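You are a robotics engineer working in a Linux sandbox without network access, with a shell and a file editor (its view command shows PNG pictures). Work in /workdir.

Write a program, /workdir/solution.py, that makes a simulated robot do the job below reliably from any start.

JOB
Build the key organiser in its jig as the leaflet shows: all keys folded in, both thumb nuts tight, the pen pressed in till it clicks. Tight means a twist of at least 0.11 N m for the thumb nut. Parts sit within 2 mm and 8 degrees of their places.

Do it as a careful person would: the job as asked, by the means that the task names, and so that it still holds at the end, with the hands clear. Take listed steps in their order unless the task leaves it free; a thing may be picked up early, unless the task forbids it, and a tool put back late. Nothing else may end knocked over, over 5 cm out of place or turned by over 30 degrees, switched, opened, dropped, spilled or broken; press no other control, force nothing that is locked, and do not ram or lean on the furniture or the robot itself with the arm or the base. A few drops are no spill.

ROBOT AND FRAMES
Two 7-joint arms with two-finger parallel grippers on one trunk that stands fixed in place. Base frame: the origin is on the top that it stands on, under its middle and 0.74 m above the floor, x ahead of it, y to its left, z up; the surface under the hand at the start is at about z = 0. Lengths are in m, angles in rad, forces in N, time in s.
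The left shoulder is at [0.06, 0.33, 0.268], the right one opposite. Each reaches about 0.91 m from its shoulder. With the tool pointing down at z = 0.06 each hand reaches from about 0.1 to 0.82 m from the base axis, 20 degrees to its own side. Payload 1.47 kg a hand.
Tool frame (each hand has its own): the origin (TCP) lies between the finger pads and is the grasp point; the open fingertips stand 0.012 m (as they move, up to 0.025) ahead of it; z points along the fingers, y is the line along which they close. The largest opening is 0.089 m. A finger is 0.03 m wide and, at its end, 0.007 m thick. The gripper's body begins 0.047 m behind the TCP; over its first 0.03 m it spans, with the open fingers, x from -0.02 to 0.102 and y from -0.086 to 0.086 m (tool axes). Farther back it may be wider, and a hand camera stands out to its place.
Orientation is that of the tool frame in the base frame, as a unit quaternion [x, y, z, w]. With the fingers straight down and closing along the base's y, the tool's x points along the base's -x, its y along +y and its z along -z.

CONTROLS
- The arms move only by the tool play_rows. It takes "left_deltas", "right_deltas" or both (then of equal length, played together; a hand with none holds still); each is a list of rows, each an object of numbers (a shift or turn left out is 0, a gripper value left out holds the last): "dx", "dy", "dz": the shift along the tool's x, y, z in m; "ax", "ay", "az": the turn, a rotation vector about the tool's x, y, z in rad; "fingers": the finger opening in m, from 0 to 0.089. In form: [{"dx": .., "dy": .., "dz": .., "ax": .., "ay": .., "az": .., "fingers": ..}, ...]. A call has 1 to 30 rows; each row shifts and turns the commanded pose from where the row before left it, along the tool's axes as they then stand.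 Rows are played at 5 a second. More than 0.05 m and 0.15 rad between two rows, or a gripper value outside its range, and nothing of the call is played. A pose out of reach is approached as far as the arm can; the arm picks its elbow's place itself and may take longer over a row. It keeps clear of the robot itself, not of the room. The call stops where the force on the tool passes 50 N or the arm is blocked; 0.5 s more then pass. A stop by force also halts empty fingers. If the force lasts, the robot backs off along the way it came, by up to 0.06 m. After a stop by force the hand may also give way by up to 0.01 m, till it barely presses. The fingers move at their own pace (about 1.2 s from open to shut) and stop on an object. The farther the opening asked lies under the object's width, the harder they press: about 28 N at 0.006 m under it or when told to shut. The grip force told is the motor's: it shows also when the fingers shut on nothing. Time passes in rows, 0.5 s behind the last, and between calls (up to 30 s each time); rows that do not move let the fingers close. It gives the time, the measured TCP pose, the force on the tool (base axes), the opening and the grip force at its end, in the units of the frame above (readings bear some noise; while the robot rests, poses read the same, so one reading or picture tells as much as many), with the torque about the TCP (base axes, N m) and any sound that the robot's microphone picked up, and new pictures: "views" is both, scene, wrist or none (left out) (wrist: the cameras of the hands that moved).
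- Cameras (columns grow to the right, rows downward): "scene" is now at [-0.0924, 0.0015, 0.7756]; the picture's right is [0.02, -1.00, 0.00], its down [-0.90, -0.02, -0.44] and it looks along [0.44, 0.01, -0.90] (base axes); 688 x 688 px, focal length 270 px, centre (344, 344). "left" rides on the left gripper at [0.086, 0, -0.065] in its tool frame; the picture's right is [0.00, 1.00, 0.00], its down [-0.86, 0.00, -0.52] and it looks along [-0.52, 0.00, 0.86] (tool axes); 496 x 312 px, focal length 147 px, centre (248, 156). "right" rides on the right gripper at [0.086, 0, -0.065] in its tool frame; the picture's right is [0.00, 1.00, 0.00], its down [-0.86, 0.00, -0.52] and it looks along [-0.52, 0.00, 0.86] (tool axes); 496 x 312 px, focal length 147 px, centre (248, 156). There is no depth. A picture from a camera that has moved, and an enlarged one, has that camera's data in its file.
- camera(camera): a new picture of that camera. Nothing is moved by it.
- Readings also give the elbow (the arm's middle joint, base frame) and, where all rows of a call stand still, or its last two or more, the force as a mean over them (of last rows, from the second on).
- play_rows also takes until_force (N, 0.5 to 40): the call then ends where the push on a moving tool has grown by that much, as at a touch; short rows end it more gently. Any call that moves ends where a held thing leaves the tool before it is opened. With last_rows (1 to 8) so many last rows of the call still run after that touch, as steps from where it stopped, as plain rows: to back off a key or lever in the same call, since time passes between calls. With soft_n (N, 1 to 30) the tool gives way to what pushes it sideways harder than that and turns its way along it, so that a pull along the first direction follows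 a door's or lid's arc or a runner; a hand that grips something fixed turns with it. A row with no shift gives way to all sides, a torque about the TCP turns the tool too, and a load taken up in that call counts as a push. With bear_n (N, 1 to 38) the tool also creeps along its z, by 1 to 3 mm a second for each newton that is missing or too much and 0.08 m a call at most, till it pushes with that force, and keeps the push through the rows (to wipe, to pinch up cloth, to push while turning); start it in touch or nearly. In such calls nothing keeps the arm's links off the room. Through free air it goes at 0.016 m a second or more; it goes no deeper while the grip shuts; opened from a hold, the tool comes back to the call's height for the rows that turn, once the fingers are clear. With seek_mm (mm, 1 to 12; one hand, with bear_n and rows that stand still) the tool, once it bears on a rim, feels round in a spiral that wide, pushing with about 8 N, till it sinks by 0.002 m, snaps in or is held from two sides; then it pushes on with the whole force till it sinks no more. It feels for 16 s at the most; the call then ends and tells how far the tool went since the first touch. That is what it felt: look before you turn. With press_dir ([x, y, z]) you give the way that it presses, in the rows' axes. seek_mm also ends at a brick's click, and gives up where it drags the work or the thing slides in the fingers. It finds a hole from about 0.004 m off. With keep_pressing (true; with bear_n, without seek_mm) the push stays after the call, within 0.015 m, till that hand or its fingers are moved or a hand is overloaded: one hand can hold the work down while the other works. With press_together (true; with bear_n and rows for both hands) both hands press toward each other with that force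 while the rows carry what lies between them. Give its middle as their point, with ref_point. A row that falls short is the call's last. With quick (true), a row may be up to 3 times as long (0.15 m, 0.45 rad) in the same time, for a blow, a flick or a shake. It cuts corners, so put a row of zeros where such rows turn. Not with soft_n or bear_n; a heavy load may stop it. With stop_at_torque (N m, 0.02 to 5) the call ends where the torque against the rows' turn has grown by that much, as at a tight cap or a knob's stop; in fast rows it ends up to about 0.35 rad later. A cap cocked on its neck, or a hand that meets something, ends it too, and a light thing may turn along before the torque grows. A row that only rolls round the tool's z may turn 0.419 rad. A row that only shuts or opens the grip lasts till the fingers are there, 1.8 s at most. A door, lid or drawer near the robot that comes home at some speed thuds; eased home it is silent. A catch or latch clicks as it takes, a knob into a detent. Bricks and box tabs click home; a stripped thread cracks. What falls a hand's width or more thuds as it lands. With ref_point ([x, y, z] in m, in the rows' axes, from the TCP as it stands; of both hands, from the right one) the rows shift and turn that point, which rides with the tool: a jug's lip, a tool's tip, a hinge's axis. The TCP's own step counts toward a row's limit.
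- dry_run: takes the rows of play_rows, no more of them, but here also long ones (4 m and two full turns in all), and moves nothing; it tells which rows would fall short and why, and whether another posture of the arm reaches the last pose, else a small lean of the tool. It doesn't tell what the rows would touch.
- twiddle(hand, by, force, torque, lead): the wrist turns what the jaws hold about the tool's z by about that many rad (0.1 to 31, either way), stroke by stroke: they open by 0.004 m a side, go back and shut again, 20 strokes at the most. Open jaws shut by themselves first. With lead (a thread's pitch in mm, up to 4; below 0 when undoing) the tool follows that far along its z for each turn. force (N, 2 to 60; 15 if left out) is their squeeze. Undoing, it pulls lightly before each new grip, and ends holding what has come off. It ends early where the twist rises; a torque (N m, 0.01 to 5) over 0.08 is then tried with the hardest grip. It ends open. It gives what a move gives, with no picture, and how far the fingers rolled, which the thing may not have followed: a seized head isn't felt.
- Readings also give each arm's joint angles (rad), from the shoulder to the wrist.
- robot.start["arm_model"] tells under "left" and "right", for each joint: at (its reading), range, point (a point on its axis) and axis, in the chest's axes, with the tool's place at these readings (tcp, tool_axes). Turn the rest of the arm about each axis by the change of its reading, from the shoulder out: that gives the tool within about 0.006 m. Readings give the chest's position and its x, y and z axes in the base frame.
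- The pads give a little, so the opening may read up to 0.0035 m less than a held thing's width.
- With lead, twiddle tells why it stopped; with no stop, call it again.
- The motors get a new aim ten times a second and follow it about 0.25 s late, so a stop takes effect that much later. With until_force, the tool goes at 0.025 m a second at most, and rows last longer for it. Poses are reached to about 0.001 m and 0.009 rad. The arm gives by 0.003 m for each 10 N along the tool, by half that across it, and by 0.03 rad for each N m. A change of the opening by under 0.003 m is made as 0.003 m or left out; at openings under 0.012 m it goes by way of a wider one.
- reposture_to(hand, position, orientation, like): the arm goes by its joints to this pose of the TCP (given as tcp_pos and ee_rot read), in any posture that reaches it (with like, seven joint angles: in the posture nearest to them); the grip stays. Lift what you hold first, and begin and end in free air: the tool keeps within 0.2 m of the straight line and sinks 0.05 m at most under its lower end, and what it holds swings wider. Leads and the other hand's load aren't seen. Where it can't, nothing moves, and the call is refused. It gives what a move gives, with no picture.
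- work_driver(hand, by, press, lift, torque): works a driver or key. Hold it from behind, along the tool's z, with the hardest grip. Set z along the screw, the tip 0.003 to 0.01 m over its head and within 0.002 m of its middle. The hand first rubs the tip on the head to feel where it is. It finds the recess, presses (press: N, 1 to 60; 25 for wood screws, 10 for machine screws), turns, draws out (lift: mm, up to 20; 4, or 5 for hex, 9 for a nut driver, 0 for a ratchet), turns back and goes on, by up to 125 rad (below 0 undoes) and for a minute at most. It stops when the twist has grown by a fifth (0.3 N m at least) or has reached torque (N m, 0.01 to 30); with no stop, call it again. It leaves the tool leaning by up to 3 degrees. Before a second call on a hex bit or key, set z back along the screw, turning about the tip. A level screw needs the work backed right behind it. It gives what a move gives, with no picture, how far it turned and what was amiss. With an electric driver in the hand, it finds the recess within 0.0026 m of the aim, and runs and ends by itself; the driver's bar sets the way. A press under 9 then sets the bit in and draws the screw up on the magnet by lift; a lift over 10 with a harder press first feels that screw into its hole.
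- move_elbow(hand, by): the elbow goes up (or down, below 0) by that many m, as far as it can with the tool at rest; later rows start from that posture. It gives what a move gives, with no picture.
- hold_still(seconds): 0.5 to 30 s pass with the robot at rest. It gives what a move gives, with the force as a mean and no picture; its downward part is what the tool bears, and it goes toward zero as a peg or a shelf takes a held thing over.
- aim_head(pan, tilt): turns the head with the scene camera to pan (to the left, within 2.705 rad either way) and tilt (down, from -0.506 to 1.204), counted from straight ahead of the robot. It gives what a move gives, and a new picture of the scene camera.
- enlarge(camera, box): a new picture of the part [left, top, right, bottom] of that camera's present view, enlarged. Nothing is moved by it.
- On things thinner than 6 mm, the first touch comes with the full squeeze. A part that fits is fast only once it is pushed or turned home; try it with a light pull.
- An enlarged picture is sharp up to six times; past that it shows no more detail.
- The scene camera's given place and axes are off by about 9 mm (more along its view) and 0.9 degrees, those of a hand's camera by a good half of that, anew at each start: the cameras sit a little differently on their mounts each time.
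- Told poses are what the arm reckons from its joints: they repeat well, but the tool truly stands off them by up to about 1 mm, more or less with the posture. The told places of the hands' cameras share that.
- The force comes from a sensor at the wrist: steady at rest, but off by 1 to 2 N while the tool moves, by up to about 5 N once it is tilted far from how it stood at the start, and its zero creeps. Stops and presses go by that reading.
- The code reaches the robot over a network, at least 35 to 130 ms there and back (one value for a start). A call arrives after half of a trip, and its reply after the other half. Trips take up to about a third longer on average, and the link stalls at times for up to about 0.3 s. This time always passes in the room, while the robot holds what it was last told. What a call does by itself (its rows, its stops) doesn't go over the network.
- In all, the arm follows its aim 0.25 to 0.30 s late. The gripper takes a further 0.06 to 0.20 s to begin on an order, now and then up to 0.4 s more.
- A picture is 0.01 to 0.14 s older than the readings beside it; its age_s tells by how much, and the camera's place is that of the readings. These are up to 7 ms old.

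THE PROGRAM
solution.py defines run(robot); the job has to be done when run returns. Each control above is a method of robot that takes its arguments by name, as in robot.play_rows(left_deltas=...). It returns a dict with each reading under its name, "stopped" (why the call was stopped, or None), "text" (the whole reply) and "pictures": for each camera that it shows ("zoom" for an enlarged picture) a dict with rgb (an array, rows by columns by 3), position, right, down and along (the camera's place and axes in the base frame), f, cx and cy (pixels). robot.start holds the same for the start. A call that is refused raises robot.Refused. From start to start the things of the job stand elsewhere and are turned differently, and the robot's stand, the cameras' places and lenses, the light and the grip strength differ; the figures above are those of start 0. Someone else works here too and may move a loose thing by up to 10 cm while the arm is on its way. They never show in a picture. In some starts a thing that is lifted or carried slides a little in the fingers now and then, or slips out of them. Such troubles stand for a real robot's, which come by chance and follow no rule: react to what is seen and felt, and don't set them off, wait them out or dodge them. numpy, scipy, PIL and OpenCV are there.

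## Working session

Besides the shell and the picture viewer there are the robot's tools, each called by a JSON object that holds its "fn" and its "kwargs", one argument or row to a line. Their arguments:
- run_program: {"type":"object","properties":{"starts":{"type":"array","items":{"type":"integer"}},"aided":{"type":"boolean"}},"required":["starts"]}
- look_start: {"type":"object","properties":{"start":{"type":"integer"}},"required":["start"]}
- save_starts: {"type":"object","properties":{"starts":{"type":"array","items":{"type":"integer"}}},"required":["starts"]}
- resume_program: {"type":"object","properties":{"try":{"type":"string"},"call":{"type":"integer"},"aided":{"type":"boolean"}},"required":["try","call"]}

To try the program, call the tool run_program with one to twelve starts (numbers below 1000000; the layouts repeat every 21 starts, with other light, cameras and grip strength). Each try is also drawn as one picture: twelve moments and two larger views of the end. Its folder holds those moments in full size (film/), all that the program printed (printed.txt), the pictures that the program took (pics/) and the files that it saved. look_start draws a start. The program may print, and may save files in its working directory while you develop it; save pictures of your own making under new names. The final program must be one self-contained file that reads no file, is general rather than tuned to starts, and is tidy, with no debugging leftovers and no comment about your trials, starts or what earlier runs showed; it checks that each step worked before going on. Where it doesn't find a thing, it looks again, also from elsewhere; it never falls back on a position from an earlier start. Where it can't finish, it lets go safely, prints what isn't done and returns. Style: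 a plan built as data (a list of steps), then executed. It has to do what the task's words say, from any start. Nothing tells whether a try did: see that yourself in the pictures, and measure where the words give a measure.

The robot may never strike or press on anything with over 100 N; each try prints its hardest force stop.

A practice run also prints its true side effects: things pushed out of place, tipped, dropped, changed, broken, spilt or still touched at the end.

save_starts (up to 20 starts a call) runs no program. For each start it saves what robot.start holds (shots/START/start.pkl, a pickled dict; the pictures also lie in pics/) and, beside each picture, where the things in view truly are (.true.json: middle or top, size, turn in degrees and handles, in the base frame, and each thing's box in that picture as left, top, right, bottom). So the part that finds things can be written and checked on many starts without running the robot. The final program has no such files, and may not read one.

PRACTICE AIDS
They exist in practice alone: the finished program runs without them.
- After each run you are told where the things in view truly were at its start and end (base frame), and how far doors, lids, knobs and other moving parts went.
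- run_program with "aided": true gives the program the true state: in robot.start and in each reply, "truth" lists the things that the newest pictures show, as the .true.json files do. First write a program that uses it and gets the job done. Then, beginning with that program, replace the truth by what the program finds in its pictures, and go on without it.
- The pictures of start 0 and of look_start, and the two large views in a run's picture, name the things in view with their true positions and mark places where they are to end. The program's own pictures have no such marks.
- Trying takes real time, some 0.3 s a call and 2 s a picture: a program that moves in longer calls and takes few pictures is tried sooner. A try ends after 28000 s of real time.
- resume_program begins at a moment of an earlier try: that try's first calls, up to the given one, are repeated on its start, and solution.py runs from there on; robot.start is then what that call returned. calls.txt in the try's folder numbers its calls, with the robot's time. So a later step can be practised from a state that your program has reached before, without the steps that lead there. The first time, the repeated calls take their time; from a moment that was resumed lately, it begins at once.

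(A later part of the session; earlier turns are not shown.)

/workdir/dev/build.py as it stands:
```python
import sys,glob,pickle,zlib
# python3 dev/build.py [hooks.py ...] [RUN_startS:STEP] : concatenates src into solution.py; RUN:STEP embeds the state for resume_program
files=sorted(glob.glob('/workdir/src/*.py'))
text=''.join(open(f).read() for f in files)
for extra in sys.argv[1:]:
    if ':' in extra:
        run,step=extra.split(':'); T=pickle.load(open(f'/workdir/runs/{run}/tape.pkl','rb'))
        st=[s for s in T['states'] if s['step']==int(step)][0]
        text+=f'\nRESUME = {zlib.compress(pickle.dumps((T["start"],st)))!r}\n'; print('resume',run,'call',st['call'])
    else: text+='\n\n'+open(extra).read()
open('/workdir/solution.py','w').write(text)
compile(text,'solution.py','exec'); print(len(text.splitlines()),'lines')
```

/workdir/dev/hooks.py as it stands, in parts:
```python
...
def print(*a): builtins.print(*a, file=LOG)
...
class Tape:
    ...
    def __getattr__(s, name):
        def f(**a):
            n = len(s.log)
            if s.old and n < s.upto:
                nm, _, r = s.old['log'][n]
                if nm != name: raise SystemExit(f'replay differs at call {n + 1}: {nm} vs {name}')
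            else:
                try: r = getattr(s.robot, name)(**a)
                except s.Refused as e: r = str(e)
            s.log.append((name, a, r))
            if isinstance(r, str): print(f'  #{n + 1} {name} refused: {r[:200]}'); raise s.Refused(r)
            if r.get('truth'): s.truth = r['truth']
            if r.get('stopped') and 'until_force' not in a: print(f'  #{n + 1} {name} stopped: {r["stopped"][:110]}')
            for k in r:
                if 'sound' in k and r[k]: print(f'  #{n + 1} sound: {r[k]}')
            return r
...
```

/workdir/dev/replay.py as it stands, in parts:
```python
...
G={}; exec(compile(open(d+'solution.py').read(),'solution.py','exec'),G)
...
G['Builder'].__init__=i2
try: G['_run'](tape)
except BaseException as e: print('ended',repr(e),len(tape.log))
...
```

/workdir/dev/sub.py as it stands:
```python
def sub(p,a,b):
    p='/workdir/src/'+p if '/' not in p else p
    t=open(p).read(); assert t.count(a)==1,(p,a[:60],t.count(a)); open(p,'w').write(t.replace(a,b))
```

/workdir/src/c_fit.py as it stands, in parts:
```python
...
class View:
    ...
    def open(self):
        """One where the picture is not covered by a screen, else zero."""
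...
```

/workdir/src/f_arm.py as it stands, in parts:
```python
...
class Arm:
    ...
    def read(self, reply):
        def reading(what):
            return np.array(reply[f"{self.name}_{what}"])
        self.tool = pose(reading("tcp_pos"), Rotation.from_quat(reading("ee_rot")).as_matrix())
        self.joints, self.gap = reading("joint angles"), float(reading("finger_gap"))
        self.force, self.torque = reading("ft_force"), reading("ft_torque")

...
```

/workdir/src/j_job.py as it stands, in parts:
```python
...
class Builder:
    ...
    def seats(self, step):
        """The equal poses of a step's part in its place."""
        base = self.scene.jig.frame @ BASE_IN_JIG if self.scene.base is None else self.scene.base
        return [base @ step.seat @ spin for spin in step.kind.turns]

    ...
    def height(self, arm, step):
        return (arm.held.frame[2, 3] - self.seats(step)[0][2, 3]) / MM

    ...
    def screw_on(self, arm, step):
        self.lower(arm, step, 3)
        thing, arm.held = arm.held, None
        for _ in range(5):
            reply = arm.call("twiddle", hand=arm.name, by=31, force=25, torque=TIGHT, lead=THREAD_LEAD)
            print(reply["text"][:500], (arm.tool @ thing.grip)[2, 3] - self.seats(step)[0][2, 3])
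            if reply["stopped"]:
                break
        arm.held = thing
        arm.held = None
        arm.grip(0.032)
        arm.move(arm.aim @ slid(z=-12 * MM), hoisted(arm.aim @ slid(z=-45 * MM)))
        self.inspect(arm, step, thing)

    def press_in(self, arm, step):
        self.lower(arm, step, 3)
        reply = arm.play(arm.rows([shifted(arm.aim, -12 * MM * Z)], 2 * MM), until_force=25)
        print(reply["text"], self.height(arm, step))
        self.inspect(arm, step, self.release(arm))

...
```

```bash
cd /workdir; export OMP_NUM_THREADS=1; cat > /tmp/e.py <<'E'
exec(open('/workdir/dev/sub.py').read())
sub('/workdir/dev/hooks.py',"            for k in r:\n","""            if name == 'twiddle': print(f'  #{n + 1} twiddle', {k: v for k, v in a.items() if k != 'hand'}, r['time_s'], np.array(r[a['hand'] + '_tcp_pos']) * 1000, r[a['hand'] + '_ft_force'], r[a['hand'] + '_ft_torque'], r[a['hand'] + '_finger_gap'], [l[:230] for l in r['text'].split('\\n') if not l.startswith(('left_', 'right_', 'chest', 'head', 'time_s', 'truth'))])
            for k in r:
""")
sub('j_job.py','''            print(reply["text"][:500], (arm.tool @ thing.grip)[2, 3] - self.seats(step)[0][2, 3])
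''','''            print((arm.tool @ thing.grip)[2, 3] - self.seats(step)[0][2, 3])
''')
sub('j_job.py','''print(reply["text"], self.height(arm, step))''','''print(reply["text"][-300:], self.height(arm, step))''')
E
python3 /tmp/e.py; python3 dev/build.py dev/hooks.py
```

```text
2152 lines
```

{"fn": "run_program", "kwargs": {
  "starts": [0,5,17,18],
  "aided": true
}}

```text
start 0: the program ran to its end; ended at 222 s after 151 calls; force stops 0; side effects: none; picture: runs/019_start0/film.png
truly, at the start (base frame, m): key jig middle [0.259, 0.101, 0.009], turned -45.0 degrees; post scale middle [0.359, 0.305, 0.03], turned -81.0 degrees; brass door key middle [0.28, 0.358, 0.017], turned -90.0 degrees; brass door key middle [0.235, 0.358, 0.017], turned -90.0 degrees; steel door key middle [0.28, -0.182, 0.017], turned -90.0 degrees; steel door key middle [0.235, -0.182, 0.017], turned -90.0 degrees; liner plate middle [0.33, 0.33, 0.017], turned -90.0 degrees; spacer ring middle [0.28, 0.282, 0.018], turned -90.0 degrees; spacer ring middle [0.235, 0.282, 0.018], turned -90.0 degrees; pen scale middle [0.38, -0.21, 0.02], turned -90.0 degrees; thumb nut middle [0.197, -0.19, 0.008], turned -164.0 degrees; thumb nut middle [0.199, -0.272, 0.01], turned 180.0 degrees; mini pen middle [0.33, -0.209, 0.015], turned -90.0 degrees; key organiser leaflet middle [0.535, 0.118, 0.133], turned -92.0 degrees; key organiser parts board middle [0.31, 0.33, 0.009], turned -90.0 degrees; key organiser parts board middle [0.31, -0.21, 0.008], turned -90.0 degrees
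truly, at the end (base frame, m): key jig middle [0.259, 0.101, 0.009], turned -45.0 degrees; post scale middle [0.259, 0.101, 0.029], turned -45.0 degrees; brass door key middle [0.238, 0.123, 0.021], turned -45.0 degrees; brass door key middle [0.282, 0.079, 0.021], turned 135.0 degrees; steel door key middle [0.28, -0.182, 0.017], turned -90.0 degrees; steel door key middle [0.235, -0.182, 0.017], turned -90.0 degrees; liner plate middle [0.348, 0.331, 0.014], turned -90.0 degrees; spacer ring middle [0.28, 0.282, 0.018], turned -90.0 degrees; spacer ring middle [0.235, 0.282, 0.018], turned -90.0 degrees; pen scale middle [0.38, -0.21, 0.02], turned -90.0 degrees; thumb nut middle [0.197, -0.19, 0.008], turned -164.0 degrees; thumb nut middle [0.199, -0.272, 0.01], turned 180.0 degrees; mini pen middle [0.33, -0.209, 0.015], turned -90.0 degrees; key organiser parts board middle [0.31, 0.33, 0.009], turned -90.0 degrees; key organiser leaflet middle [0.535, 0.118, 0.133], turned -92.0 degrees; key organiser parts board middle [0.31, -0.21, 0.008], turned -90.0 degrees
END NOT DONE: press the pen in till it clicks

start 5: the program ran to its end; ended at 835 s after 392 calls; force stops 0; side effects: none; picture: runs/019_start5/film.png
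truly, at the start (base frame, m): key jig middle [0.198, -0.065, 0.009], turned -56.0 degrees; post scale middle [0.15, 0.149, 0.023], turned 77.0 degrees; brass door key middle [0.23, 0.208, 0.017], turned -90.0 degrees; brass door key middle [0.185, 0.208, 0.017], turned -90.0 degrees; steel door key middle [0.23, -0.332, 0.017], turned -90.0 degrees; steel door key middle [0.185, -0.332, 0.017], turned -90.0 degrees; liner plate middle [0.28, 0.18, 0.017], turned -90.0 degrees; spacer ring middle [0.23, 0.132, 0.018], turned -90.0 degrees; spacer ring middle [0.179, 0.135, 0.016], turned -98.0 degrees; pen scale middle [0.33, -0.36, 0.02], turned -90.0 degrees; thumb nut middle [0.146, -0.382, 0.008], turned -129.0 degrees; thumb nut middle [0.26, -0.438, 0.014], turned -117.0 degrees; mini pen middle [0.28, -0.359, 0.015], turned -90.0 degrees; key organiser leaflet middle [0.51, -0.037, 0.133], turned -88.0 degrees; key organiser parts board middle [0.26, 0.18, 0.009], turned -90.0 degrees; key organiser parts board middle [0.26, -0.36, 0.008], turned -90.0 degrees
truly, at the end (base frame, m): key jig middle [0.198, -0.065, 0.009], turned -56.0 degrees; post scale middle [0.198, -0.065, 0.029], turned 125.0 degrees; brass door key middle [0.216, -0.091, 0.021], turned 125.0 degrees; steel door key middle [0.215, -0.09, 0.025], turned 125.0 degrees; liner plate middle [0.198, -0.065, 0.023], turned 125.0 degrees; spacer ring middle [0.171, -0.027, 0.028], turned -115.0 degrees; pen scale middle [0.198, -0.066, 0.034], turned 125.0 degrees; thumb nut middle [0.171, -0.027, 0.044], turned 19.0 degrees; thumb nut middle [0.225, -0.104, 0.044], turned -63.0 degrees; mini pen middle [0.28, -0.359, 0.015], turned -90.0 degrees; key organiser parts board middle [0.26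, -0.36, 0.008], turned -90.0 degrees; key organiser leaflet middle [0.51, -0.037, 0.133], turned -88.0 degrees
END NOT DONE: press the pen in till it clicks

start 17: the program did not end by itself; ended at 80 s after 41 calls; force stops 0; side effects: keykit lower is still touched; picture: runs/019_start17/film.png
truly, at the start (base frame, m): key jig middle [0.386, -0.234, 0.009], turned 85.0 degrees; post scale middle [0.482, 0.129, 0.016], turned -80.0 degrees; brass door key middle [0.324, 0.098, 0.017], turned -97.0 degrees; brass door key middle [0.279, 0.103, 0.017], turned -97.0 degrees; steel door key middle [0.323, -0.454, 0.017], turned -92.0 degrees; steel door key middle [0.278, -0.453, 0.017], turned -92.0 degrees; liner plate middle [0.37, 0.064, 0.017], turned -97.0 degrees; spacer ring middle [0.315, 0.023, 0.018], turned -97.0 degrees; spacer ring middle [0.27, 0.028, 0.018], turned -97.0 degrees; pen scale middle [0.422, -0.485, 0.02], turned -92.0 degrees; thumb nut middle [0.296, -0.521, 0.014], turned 38.0 degrees; thumb nut middle [0.403, -0.393, 0.009], turned -134.0 degrees; mini pen middle [0.373, -0.482, 0.015], turned -92.0 degrees; key organiser leaflet middle [0.593, -0.174, 0.133], turned -90.0 degrees; key organiser parts board middle [0.351, 0.067, 0.009], turned -97.0 degrees; key organiser parts board middle [0.352, -0.483, 0.008], turned -92.0 degrees
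truly, at the end (base frame, m): key jig middle [0.386, -0.234, 0.009], turned 85.0 degrees; post scale middle [0.483, 0.129, 0.083], turned -80.0 degrees; brass door key middle [0.324, 0.098, 0.017], turned -97.0 degrees; brass door key middle [0.279, 0.103, 0.017], turned -97.0 degrees; steel door key middle [0.323, -0.454, 0.017], turned -92.0 degrees; liner plate middle [0.37, 0.064, 0.017], turned -97.0 degrees; spacer ring middle [0.315, 0.023, 0.018], turned -97.0 degrees; spacer ring middle [0.27, 0.028, 0.018], turned -97.0 degrees; pen scale middle [0.422, -0.485, 0.02], turned -92.0 degrees; thumb nut middle [0.403, -0.393, 0.009], turned -134.0 degrees; mini pen middle [0.373, -0.482, 0.015], turned -92.0 degrees; key organiser parts board middle [0.351, 0.067, 0.009], turned -97.0 degrees; key organiser leaflet middle [0.593, -0.174, 0.133], turned -90.0 degrees

start 18: the program ran to its end; ended at 716 s after 349 calls; force stops 0; side effects: none; picture: runs/019_start18/film.png
truly, at the start (base frame, m): key jig middle [0.39, 0.131, 0.009], turned -113.0 degrees; post scale middle [0.475, 0.378, 0.023], turned -14.0 degrees; brass door key middle [0.328, 0.41, 0.017], turned -89.0 degrees; brass door key middle [0.283, 0.409, 0.017], turned -89.0 degrees; steel door key middle [0.33, -0.132, 0.017], turned -90.0 degrees; steel door key middle [0.285, -0.132, 0.017], turned -90.0 degrees; liner plate middle [0.378, 0.383, 0.017], turned -89.0 degrees; spacer ring middle [0.33, 0.334, 0.018], turned -89.0 degrees; spacer ring middle [0.285, 0.333, 0.018], turned -89.0 degrees; pen scale middle [0.43, -0.16, 0.02], turned -90.0 degrees; thumb nut middle [0.281, -0.184, 0.014], turned -175.0 degrees; thumb nut middle [0.329, -0.254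, 0.008], turned 68.0 degrees; mini pen middle [0.237, -0.096, 0.003], turned 83.0 degrees; key organiser parts board middle [0.358, 0.383, 0.009], turned -89.0 degrees; key organiser leaflet middle [0.581, 0.104, 0.133], turned -89.0 degrees; key organiser parts board middle [0.36, -0.16, 0.008], turned -90.0 degrees
truly, at the end (base frame, m): key jig middle [0.39, 0.131, 0.009], turned -113.0 degrees; post scale middle [0.39, 0.131, 0.029], turned -113.0 degrees; brass door key middle [0.401, 0.16, 0.021], turned -113.0 degrees; brass door key middle [0.378, 0.102, 0.021], turned 67.0 degrees; liner plate middle [0.39, 0.131, 0.023], turned -113.0 degrees; spacer ring middle [0.408, 0.174, 0.028], turned -111.0 degrees; spacer ring middle [0.372, 0.088, 0.028], turned -51.0 degrees; pen scale middle [0.39, 0.131, 0.034], turned -113.0 degrees; thumb nut middle [0.408, 0.175, 0.044], turned 138.0 degrees; thumb nut middle [0.371, 0.088, 0.044], turned 146.0 degrees; mini pen middle [0.392, 0.137, 0.042], turned -112.0 degrees; key organiser leaflet middle [0.581, 0.104, 0.133], turned -89.0 degrees; key organiser parts board middle [0.358, 0.383, 0.009], turned -89.0 degrees; key organiser parts board middle [0.36, -0.16, 0.008], turned -90.0 degrees
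END done: press the pen in till it clicks
```

```bash
cd /workdir; dev/lg 019_start0 | head -40; dev/lg 019_start17 all | tail -12; cat runs/019_start17/printed.txt | tail; tail -3 runs/019_start17/calls.txt | cut -c1-250
```

```text
== 019_start0
  #35 play_rows stopped: stopped in row 2 (left hand): the held thing left the tool; the commanded pose is now the measured one
the post scale slipped out of the fingers
 #63 lowered to -0.5 of 4.6 F [0.  0.  0.4] off [-0.28 -0.23] t=105.4
      6 there is no room to take the liner
calls 151 cpu 92 time 222.0
== 019_start17
 #13 fixtures ['jig 1.24 [388, -234, 9] t0', 'parts b 1.64 [350, 67, 4] t0', 'parts b 1.77 [354, -484, 4] t0', 'leaflet 0.79 [594, -173, 132] t0']
 #25 stock ['liner 2.51 [370, 64, 17] t0', 'spacer  2.43 [315, 22, 19] t0', 'spacer  2.42 [270, 28, 19] t0', 'brass k 2.31 [279, 103, 19] t0', 'brass k 2.24 [324, 97, 19] t0', 'post sc 2.22 [482, 128, 16] t0']
 #25 stock ['steel k 2.52 [323, -455, 19] t0', 'steel k 2.49 [278, -454, 19] t0', 'pen sca 2.35 [423, -485, 20] t15', 'pen 2.26 [372, -484, 14] t180', 'thumb n 2.19 [402, -394, 9] t49', 'thumb n 1.98 [296, -521
 #29 over right fit cost 1.4 w5 lean0  [ 0.88  0.77  0.    1.32 -0.    1.05  1.75]
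 #36 confirm right post sc 2.36 [482, 128, 16] t0 3
 #39 closed gap 4.4 bite 10.5 grip-plan [0.28 0.19 0.02]
39 76.7 s play_rows
40 78.4 s play_rows
41 80.2 s play_rows
```

```bash
cd /workdir; sed -n '/done: put the liner/,$p' runs/019_start18/log.txt | cut -c1-330 | sed -n '17,200p'
```

```text
 #160 jig True [-0.02 -0.55  0.27 -0.03 -0.02 -0.07] z0.2 sup 0.71 posts [-0.44 -0.53] -0.02 [ 0.74 89.  ]
 #160 seated True 0.74 2.33 [ 0.35  0.79  1.59  1.6  -0.37 -0.59]
done: put a steel key on its post, folded in
 #163 over left fit cost 0.1 w18 lean0  [ 0.01 -0.47 -0.02  2.92 -0.02  0.69 -1.57]
 #164 confirm left spacer  2.41 [329, 332, 20] t0 1
 #167 closed gap 18.1 bite 5.0 grip-plan [-0.13 -0.03 -0.24]
 #174 held [-0.15  0.06  0.87  0.38  1.41  1.97] 0.58 gap 18.1
 #174 jig True [-0.01  0.08  0.12 -0.36  0.18 -0.2 ] z0.3 sup 0.66 posts [-0.53 -0.53] -0.08 [ 0.7 89. ]
 #176 lowered to 19.3 of 18.8 F [-0.4  0.2  0.1] off [0.25 0.72] t=220.0
  #177 play_rows stopped: stopped in row 2 (left hand): it sank and bears again, or is held from two sides; the commanded pose is now th
 #182 jig True [ 0.17  0.14  0.22  0.17 -0.09 -0.01] z0.5 sup 0.73 posts [0.53 0.24] 0.1 [ 0.79 84.  ]
 #182 seated True 0.56 1.4 [  -0.39    0.16    0.62    3.41    1.03 -139.7 ]
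done: put a spacer ring on its post
 #185 over right fit cost 0.1 w18 lean0  [ 1.23  1.01  0.02  0.9  -0.02  1.23  1.25]
 #186 confirm right spacer  2.40 [286, 333, 20] t0 1
 #189 closed gap 18.1 bite 5.0 grip-plan [-0.2   0.    0.51]
 #199 held [ 1.34  0.35  0.01 -0.51  2.54  0.16] 0.52 gap 18.1
 #199 jig True [-0.3   0.85 -0.01 -0.02 -0.26  0.22] z0.5 sup 0.72 posts [0.52 0.01] 0.11 [ 0.72 83.  ]
 #201 lowered to 20.7 of 18.8 F [-0.3 -0.1  0.4] off [0.41 0.11] t=250.5
  #202 play_rows stopped: stopped in row 2 (right hand): it sank and bears again, or is held from two sides; the commanded pose is now t
 #210 jig True [ 0.27 -0.68 -0.28  0.16  0.19 -0.02] z0.2 sup 0.69 posts [-0.23  0.06] -0.6 [ 0.76 76.  ]
 #210 seated True 0.63 1.82 [ 0.05  1.04  1.98 -0.81  5.46 16.87]
done: put a spacer ring on its post
 #212 over right fit cost -0.0 w26 lean0  [ 0.43  0.02  0.    2.45  0.01  0.67 -1.15]
 #215 confirm right pen sca 2.43 [430, -160, 20] t180 1
 #217 over right pass cost 2.7 w26 lean15  [ 0.51  0.11  0.05  2.3  -0.29  0.89 -0.81]
 #219 confirm right pen sca 2.34 [430, -160, 20] t0 2
 #221 over right fit cost -0.0 w26 lean0  [ 0.41  0.02  0.01  2.45  0.    0.67 -1.15]
 #223 confirm right pen sca 2.42 [430, -160, 20] t180 1
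 #225 over right pass cost 2.7 w26 lean15  [ 0.5   0.11  0.06  2.3  -0.29  0.89 -0.81]
 #227 confirm right pen sca 2.32 [430, -160, 20] t0 2
the pen scale looks different each time
 #229 over right fit cost -0.0 w26 lean0  [ 0.4   0.02  0.03  2.46 -0.    0.67 -1.14]
 #231 confirm right pen sca 2.37 [430, -160, 20] t0 3
 #234 closed gap 25.9 bite 6.5 grip-plan [-0.14 -0.01  0.35]
 #246 held [-0.26  0.2   0.84 -2.92 -0.35  0.11] 0.61 gap 25.9
 #246 jig True [-0.28  0.35 -0.59  0.1   0.07  0.1 ] z-0.4 sup 0.72 posts [-0.3   0.03] -0.54 [ 0.63 77.  ]
 #248 lowered to -0.5 of 15.8 F [1.2 0.  2. ] off [0.47 0.07] t=291.4
 #252 jig True [ 0.51 -0.14  0.48 -0.03 -0.02 -0.  ] z0.1 sup 0.69 posts [0.17 0.18] -0.46 [ 0.67 44.  ]
 #252 seated True 0.63 2.28 [-0.3   0.6  -1.22 -1.   -1.47  0.05]
done: put the pen scale on the posts, slot up
 #254 over right fit cost 0.0 w20 lean0  [ 0.59 -0.5  -0.01  2.94 -0.01  0.7  -0.98]
 #256 confirm right thumb n 2.34 [281, -184, 15] t0 1
 #259 closed gap 20.0 bite 5.5 grip-plan [-0.11 -0.    0.55]
 #265 held [ 0.33 -0.05  0.01 -0.54 -0.24  3.56] 0.55 gap 20.0
 #265 jig True [ 0.02 -0.03  0.26 -0.07  0.02 -0.02] z0.4 sup 0.66 posts [0.17 0.11] -0.46 [ 0.74 44.  ]
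 #267 lowered to 4.7 of 7.8 F [-0.3  0.3  0.6] off [-0.02 -0.08] t=312.7
  #268 twiddle {'by': 31, 'force': 25, 'torque': 0.13, 'lead': 0.8} 375.4 [408.6 172.9  69.4] [-0.5, 0.2, 0.3] [-0.04, -0.08, 0.0] 0.0308 ['fingers rolled: 19.024', 'strokes: 7']
0.003119557565878915
  #269 twiddle {'by': 31, 'force': 25, 'torque': 0.13, 'lead': 0.8} 437.1 [408.1 172.7  68.4] [-0.5, 0.5, 0.0] [-0.08, -0.08, -0.01] 0.0308 ['fingers rolled: 15.708', 'strokes: 6']
0.0021194163012471443
  #270 twiddle stopped: the twist at the wrist rose to the torque asked for
  #270 twiddle {'by': 31, 'force': 25, 'torque': 0.13, 'lead': 0.8} 470.4 [408.4 173.1  68.5] [-0.1, 0.3, 0.2] [-0.05, -0.02, -0.01] 0.0305 ['fingers rolled: 3.194', 'strokes: 4', 'stopped: the twist at the wrist rose to the torque asked for']
0.0022225296598765223
 #274 jig True [ 0.03 -0.32 -0.51 -0.02 -0.15 -0.08] z-0.1 sup 0.64 posts [0. 0.] -0.0 [0. 0.]
 #274 seated True 0.76 2.2 [ 1.01 -0.45  0.61 -0.85 -1.   -0.01]
done: screw a thumb nut on tight
 #277 over right fit cost 0.2 w20 lean22  [-0.04 -0.44  0.    2.9   0.56  0.78  1.12]
 #278 confirm right thumb n 2.35 [330, -256, 8] t19 1
 #281 closed gap 19.2 bite 5.5 grip-plan [-0.01  0.08  0.21]
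 #291 held [ 0.   -0.01  0.    1.28 -0.59 -1.42] 0.58 gap 19.2
 #291 jig True [-0.68  0.64 -0.48  0.13  0.5  -0.01] z-0.6 sup 0.59 posts [-0.55 -0.18] 0.17 [ 0.63 22.  ]
 #293 lowered to 6.0 of 7.8 F [0.1 0.3 0.7] off [ 0.21 -0.18] t=491.3
  #294 twiddle {'by': 31, 'force': 25, 'torque': 0.13, 'lead': 0.8} 554.5 [370.2  89.1  71.3] [-0.3, 0.2, 0.5] [-0.03, -0.04, 0.0] 0.0297 ['fingers rolled: 18.151', 'strokes: 7']
0.006318195183948015
  #295 twiddle {'by': 31, 'force': 25, 'torque': 0.13, 'lead': 0.8} 615.8 [370.7  88.1  71.2] [0.1, 0.3, 0.5] [-0.04, 0.01, 0.0] 0.0297 ['fingers rolled: 15.708', 'strokes: 6']
0.006217400823904859
  #296 twiddle stopped: the twist at the wrist rose to the torque asked for
  #296 twiddle {'by': 31, 'force': 25, 'torque': 0.13, 'lead': 0.8} 650.4 [370.9  87.6  71.1] [-0.1, 0.4, 0.5] [-0.06, -0.02, -0.01] 0.0297 ['fingers rolled: 4.067', 'strokes: 4', 'stopped: the twist at the wrist rose to the torque asked for']
0.0061201155528128395
 #304 jig True [ 0.02 -0.91  0.95  0.1  -0.16 -0.08] z0.3 sup 0.57 posts [0. 0.] 0.0 [0. 0.]
 #304 seated True 0.82 2.3 [ 0.66  0.6   1.05 -1.54 -1.18 -0.01]
done: screw a thumb nut on tight
 #306 over right pass cost 3.7 w62 lean0 floor [ 0.89 -0.36  0.04  2.84  0.02  0.66  1.02]
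the pen is not where it was seen
 #315 stock ['pen 1.93 [236, -95, 5] t105']
 #317 over left pass cost 4.0 w62 lean7 floor [ 1.09  0.14  0.05  2.3   0.17  0.69 -2.24]
 #319 confirm left pen 2.25 [236, -95, 5] t112 3
 #322 closed gap 62.4 bite 4.1 grip-plan [ 1.36 -0.1   0.28]
 #331 closed gap 6.7 bite 5.0 grip-plan [ 0.63 -0.1   0.04]
 #334 handed over
 #340 held [-4.36  0.88  0.44 -1.28  8.94  0.58] 0.49 gap 5.9
 #340 jig True [ 0.17  0.73 -0.36 -0.29 -0.12 -0.  ] z-0.0 sup 0.73 posts [0. 0.] 0.0 [0. 0.]
 #342 lowered to 6.9 of 4.5 F [-0.2  0.2 -0.2] off [-0.34 -0.58] t=709.2
: [0.958, 0.654, 0.0, 1.569, -0.021, 1.08, -0.211]
right_elbow: [0.1859, -0.1501, 0.4691]
right joints allow a turn about the tool's z of: [3.665, -3.316]
chest position: [0.0, 0.0001, 0.268]
chest axes: [[1.0, 0.0, 0.0002], [0.0, 1.0, 0.0001], [-0.0002, -0.0001, 1.0]]
head pan, tilt: [0.073, 1.201] 4.558676088555785
 #347 jig True [ 0.29 -0.24  0.11  0.04 -0.05  0.11] z0.1 sup 0.70 posts [0. 0.] 0.0 [0. 0.]
 #347 seated True 0.55 2.11 [ 0.1   0.18  0.52  1.87 -2.54  1.19]
done: press the pen in till it clicks
calls 349 cpu 108 time 716.4
```

```bash
cd /workdir; free -m; cat /sys/fs/cgroup/memory.max /sys/fs/cgroup/memory.peak /sys/fs/cgroup/memory.events 2>/dev/null; dmesg 2>/dev/null | tail -5; ls -la runs/019_start17 runs/012_start0; cat runs/012_start0/printed.txt | tail -5; tail -3 runs/012_start0/calls.txt; df -h /workdir | tail -1; du -sh runs
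```

```text
               total        used        free      shared  buff/cache   available
Mem:            3984         331        3663          13         208        3653
Swap:              0           0           0
runs/012_start0:
total 1288
drwxr-xr-x  4 agent agent    4096 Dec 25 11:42 .
drwxr-xr-x 39 agent agent    4096 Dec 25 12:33 ..
-rw-r--r--  1 agent agent     823 Jan  1  1970 calls.txt
drwxr-xr-x  2 agent agent    4096 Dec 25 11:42 film
-rw-r--r--  1 agent agent 1191007 Jan  1  1970 film.png
drwxr-xr-x  2 agent agent    4096 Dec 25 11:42 pics
-rw-r--r--  1 agent agent     811 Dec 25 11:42 printed.txt
-rw-r--r--  1 agent agent  101838 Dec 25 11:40 solution.py

runs/019_start17:
total 1172
drwxr-xr-x  4 agent agent    4096 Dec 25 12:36 .
drwxr-xr-x 39 agent agent    4096 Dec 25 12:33 ..
-rw-r--r--  1 agent agent     789 Jan  1  1970 calls.txt
drwxr-xr-x  2 agent agent    4096 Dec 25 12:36 film
-rw-r--r--  1 agent agent 1057531 Jan  1  1970 film.png
-rw-r--r--  1 agent agent     770 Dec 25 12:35 log.txt
drwxr-xr-x  2 agent agent    4096 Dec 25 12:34 pics
-rw-r--r--  1 agent agent       0 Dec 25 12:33 printed.txt
-rw-r--r--  1 agent agent  110665 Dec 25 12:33 solution.py
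 #24 stock ['spacer  2.47 [236, 283, 18] t0', 'spacer  2.45 [281, 283, 19] t0', 'liner 2.25 [331, 331, 18] t0', 'post sc 2.24 [360, 305, 31] t16', 'brass k 2.02 [281, 358, 18] t0', 'brass k 1.91 [236, 359, 18] t0']
 #24 stock ['steel k 2.53 [281, -182, 18] t0', 'steel k 2.49 [236, -182, 18] t0', 'pen sca 2.42 [380, -210, 20] t0', 'thumb n 2.36 [198, -190, 11] t21', 'thumb n 2.07 [200, -272, 10] t51', 'pen 2.02 [331, -209, 15] t6']
 #26 over left fit cost 0.7 w26 lean16 floor [ 0.12 -0.06  0.02  2.48  0.04  1.01  1.84]
 #29 confirm left post sc 2.37 [360, 305, 30] t17 3
 #32 closed gap 26.0 F [ 0.7 -0.3 -0.6] grip-plan [ 0.29 -0.11 -0.2   0.13 -0.07 -0.1 ]
42 65.3 s enlarge
43 65.4 s enlarge
44 65.7 s enlarge
/dev/vda        252G  2.2G   80G   3% /
707M	runs
```

```bash
cd /workdir; export OMP_NUM_THREADS=1; python3 - <<'E'
t=open('/workdir/dev/replay.py').read()
t=t.replace("try: G['_run'](tape)","""import resource,time
if len(sys.argv)>2:
    import tracemalloc; tracemalloc.start(); peak={}; cpu={}
    def watch(holder,name):
        f=holder[name] if isinstance(holder,dict) else getattr(holder,name)
        def g(*a,**k):
            base=tracemalloc.get_traced_memory()[0]; tracemalloc.reset_peak(); t=time.process_time()
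            try: return f(*a,**k)
            finally: peak[name]=max(peak.get(name,0),(tracemalloc.get_traced_memory()[1]-base)>>20); cpu[name]=round(cpu.get(name,0)+time.process_time()-t,1)
        holder.__setitem__(name,g) if isinstance(holder,dict) else setattr(holder,name,g)
    for n in ('clearances','propose','search','refine','likeness'): watch(G,n)
    for n in ('postures','way'): watch(G['Mover'],n)
    import atexit; atexit.register(lambda: print(peak,cpu,'now',tracemalloc.get_traced_memory()[0]>>20,'rss',resource.getrusage(0).ru_maxrss>>10))
try: G['_run'](tape)""")
open('/workdir/dev/replay.py','w').write(t)
E
python3 dev/replay.py 019_start18 mem & python3 dev/replay.py 019_start0 mem; wait; cat runs/019_start0/log.txt | cut -c1-200 | sed -n '4,22p;36,46p'
```

```text
019_start0 32 views
{'postures': 4, 'way': 0, 'search': 113, 'refine': 21, 'propose': 65, 'likeness': 1, 'clearances': 30} {'postures': 1.4, 'way': 9.3, 'search': 73.4, 'refine': 27.8, 'propose': 53.4, 'likeness': 0.0, 'clearances': 5.6} now 919 rss 2462
 #27 over left fit cost 1.3 w26 lean16 floor [ 0.11 -0.06  0.03  2.48  0.05  1.01  1.84]
 #30 confirm left post sc 2.37 [360, 305, 30] t17 3
 #33 closed gap 26.0 bite 2.4 grip-plan [-0.17 -0.06 -0.21]
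  #35 play_rows stopped: stopped in row 2 (left hand): the held thing left the tool; the commanded pose is now the measured one
the post scale slipped out of the fingers
 #41 stock ['spacer  2.43 [282, 283, 19] t0', 'spacer  2.40 [237, 283, 18] t0', 'post sc 2.19 [362, 308, 29] t22', 'brass k 1.97 [282, 358, 19] t0', 'brass k 1.95 [237, 358, 19] t0']
 #43 over left fit cost 1.6 w5 lean22  [-0.04  0.02 -0.03  2.38 -0.02  1.13 -2.12]
 #48 confirm left post sc 2.31 [362, 308, 28] t23 3
 #51 closed gap 4.3 bite 10.5 grip-plan [ 0.08  0.15 -0.3 ]
 #61 held [-1.95 -0.93  4.02 -0.43 -4.15 -1.05] 0.58 gap 4.3
 #61 jig True [-2.3  -0.53  0.55 -0.09 -0.24 -0.  ] z0.5 sup 0.55
 #63 lowered to -0.5 of 4.6 F [0.  0.  0.4] off [-0.28 -0.23] t=105.4
 #71 jig True [ 0.62  0.21 -0.54  0.4  -0.02 -0.07] z0.0 sup 0.66 posts [0.2  0.07] 0.15 [  0.71 132.  ]
 #71 seated True 0.75 2.39 [-0.12  0.    0.6  -0.4  -0.08 -0.25]
done: lay the post scale in the jig's pocket
 #73 over left fit cost 0.1 w22 lean0  [-0.18 -0.69 -0.03  3.05 -0.02  0.78 -1.75]
 #75 confirm left brass k 2.24 [281, 358, 17] t0 3
 #78 closed gap 22.1 bite 5.1 grip-plan [-0.05  0.02 -0.14]
 #85 held [-0.12  0.04  0.03 -0.07 -0.46  0.2 ] 0.71 gap 22.1
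done: put a brass key on its post, folded in
 #119 stock ['liner 2.47 [349, 332, 15] t25', 'spacer  2.44 [281, 283, 19] t0', 'spacer  2.36 [237, 283, 19] t0']
there is no room to take the liner
 #125 stock ['liner 2.48 [349, 332, 15] t26', 'spacer  2.47 [282, 283, 19] t15', 'spacer  2.26 [237, 283, 19] t0']
there is no room to take the liner
 #131 stock ['liner 2.48 [349, 332, 15] t26', 'spacer  2.34 [282, 283, 19] t0', 'spacer  2.26 [236, 283, 18] t0']
there is no room to take the liner
 #137 stock ['liner 2.49 [349, 332, 15] t26', 'spacer  2.43 [281, 283, 18] t0', 'spacer  2.39 [236, 283, 18] t0']
there is no room to take the liner
 #143 stock ['liner 2.50 [349, 332, 15] t26', 'spacer  2.40 [281, 283, 18] t0', 'spacer  2.31 [236, 283, 18] t0']
there is no room to take the liner
```

```bash
cd /workdir; export OMP_NUM_THREADS=1; dev/lg 019_start5 | cut -c1-250 | sed -n '1,70p'; ls runs/019_start18/*.pkl
```

```text
== 019_start5
  #26 reposture_to refused: it found no way there; nothing moved
  #28 reposture_to refused: it found no way there; nothing moved
 #48 lowered to -0.8 of 4.6 F [-0.4  0.   0.1] off [ 0.35 -0.14] t=87.1
  #125 reposture_to refused: it found no way there; nothing moved
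 #186 lowered to 22.0 of 18.8 F [0.  0.4 0.7] off [ 0.93 -0.33] t=240.3
  #187 play_rows stopped: stopped in row 2 (left hand): it sank and bears again, or is held from two sides; the commanded pose is now th
 #211 lowered to 17.5 of 18.8 F [-0.5 -1.6 -0.9] off [0.57 0.39] t=270.3
  #212 play_rows stopped: stopped in row 2 (right hand): it sank and bears again, or is held from two sides; the commanded pose is now t
 #224 over right pass cost 2.7 w26 lean15  [ 0.08 -0.45  0.03  2.89 -0.36  0.76  1.94]
 #244 handed over
 #257 lowered to -0.1 of 15.8 F [-0.1 -0.3  1. ] off [-0.32 -0.12] t=332.5
 #262 seated False 0.37 2.03 [ 0.18 -0.27 -1.89  1.52  0.39  0.06]
 #269 over right lay cost 7.6 w20 lean51 floor [-0.72 -0.07 -0.04  2.63  0.07  1.47  2.96]
 #285 laid thumb n 2.31 [340, -80, 6] t0
  #306 twiddle {'by': 31, 'force': 25, 'torque': 0.13, 'lead': 0.8} 457.4 [171.5 -25.2  68.6] [0.1, 0.0, 0.2] [0.01, 0.01, -0.01] 0.0307 ['fingers rolled: 17.628', 'strokes: 7']
0.003019163850160392
  #307 twiddle {'by': 31, 'force': 25, 'torque': 0.13, 'lead': 0.8} 520.4 [171.8 -25.9  65.7] [0.2, -0.2, 0.0] [0.03, 0.04, -0.01] 0.0304 ['fingers rolled: 15.708', 'strokes: 6']
0.0001113119289587669
  #308 twiddle stopped: the twist at the wrist rose to the torque asked for
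  #308 twiddle {'by': 31, 'force': 25, 'torque': 0.13, 'lead': 0.8} 556.1 [172.2 -25.5  64.9] [0.0, -0.1, 0.0] [0.03, 0.01, -0.01] 0.0295 ['fingers rolled: 4.468', 'strokes: 4', 'stopped: the twist at the wrist
-0.000688721833456557
  #333 twiddle {'by': 31, 'force': 25, 'torque': 0.13, 'lead': 0.8} 644.9 [ 224.5 -103.6   67.9] [-0.8, -0.2, -0.9] [0.03, -0.14, 0.0] 0.0295 ['fingers rolled: 17.279', 'strokes: 7']
0.002661783018149594
  #334 twiddle {'by': 31, 'force': 25, 'torque': 0.13, 'lead': 0.8} 708.4 [ 223.9 -104.1   66.6] [-0.6, -0.6, -0.6] [0.09, -0.12, 0.0] 0.0295 ['fingers rolled: 15.708', 'strokes: 6']
0.0013650122275027654
  #335 twiddle stopped: the twist at the wrist rose to the torque asked for
  #335 twiddle {'by': 31, 'force': 25, 'torque': 0.13, 'lead': 0.8} 743.9 [ 222.6 -103.6   66.8] [-0.5, -0.2, -0.7] [0.03, -0.09, -0.01] 0.0295 ['fingers rolled: 4.922', 'strokes: 4', 'stopped: the twist at the
0.0015735202049165509
the fingers did not close on the pen as they should
      3 there is no room to take the pen
 #375 over right pass cost 2.6 w62 lean0 floor [-0.12 -0.71 -0.01  3.06 -0.01  0.8  -0.13]
there is no room to take the pen
the left hand did not get to its goal: None
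calls 392 cpu 128 time 834.6
runs/019_start18/tape.pkl
```

```bash
cd /workdir; export OMP_NUM_THREADS=1; python3 dev/replay.py 019_start18; python3 dev/replay.py 019_start5; sed -n '/#335/,$p' runs/019_start5/log.txt | cut -c1-160 | sed -n '4,40p'; grep -n "pen sca" runs/019_start5/log.txt | cut -c1-120
```

```text
019_start18 52 views
019_start5 58 views
 #339 jig True [-0.04  0.13 -0.17 -0.12  0.2  -0.  ] z-0.3 sup 0.75 posts [0. 0.] -0.0 [0. 0.]
 #339 seated True 0.77 2.2 [ 0.93 -0.2   1.03 -0.76 -0.59 -0.  ]
done: screw a thumb nut on tight
 #341 over right fit cost 0.1 w6 lean0 floor [-0.13 -0.71 -0.01  3.06  0.    0.79  1.44]
 #343 confirm right pen 2.28 [279, -364, 22] t0 1
the fingers did not close on the pen as they should
 #355 stock ['pen 2.05 [280, -359, 8] t180']
there is no room to take the pen
 #361 stock ['pen 2.05 [280, -359, 7] t180']
there is no room to take the pen
 #367 stock ['pen 2.08 [280, -359, 7] t180']
there is no room to take the pen
 #373 stock ['pen 2.03 [279, -358, 14] t180']
 #375 over right pass cost 2.6 w62 lean0 floor [-0.12 -0.71 -0.01  3.06 -0.01  0.8  -0.13]
 #377 confirm right pen 2.40 [284, -359, 18] t149 1
there is no room to take the pen
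 #383 stock ['pen 1.92 [280, -359, 14] t5']
 #387 over left fit cost 0.9 w6 lean13 floor [ 1.24  0.8   0.04  1.31 -0.03  0.8  -0.3 ]
 #389 confirm left pen 2.33 [280, -363, 23] t0 1
the left hand did not get to its goal: None
NOT DONE: press the pen in till it clicks
calls 392 cpu 128 time 834.6
3: #24 stock ['steel k 2.43 [185, -332, 19] t0', 'steel k 2.39 [229, -332, 19] t0', 'pen sca 2.36 [329, -359, 19] t0', '
82: #222 confirm right pen sca 2.38 [330, -359, 19] t180 3
84: #226 confirm right pen sca 2.41 [330, -360, 19] t180 3
95:done: put the pen scale on the posts, slot up
```

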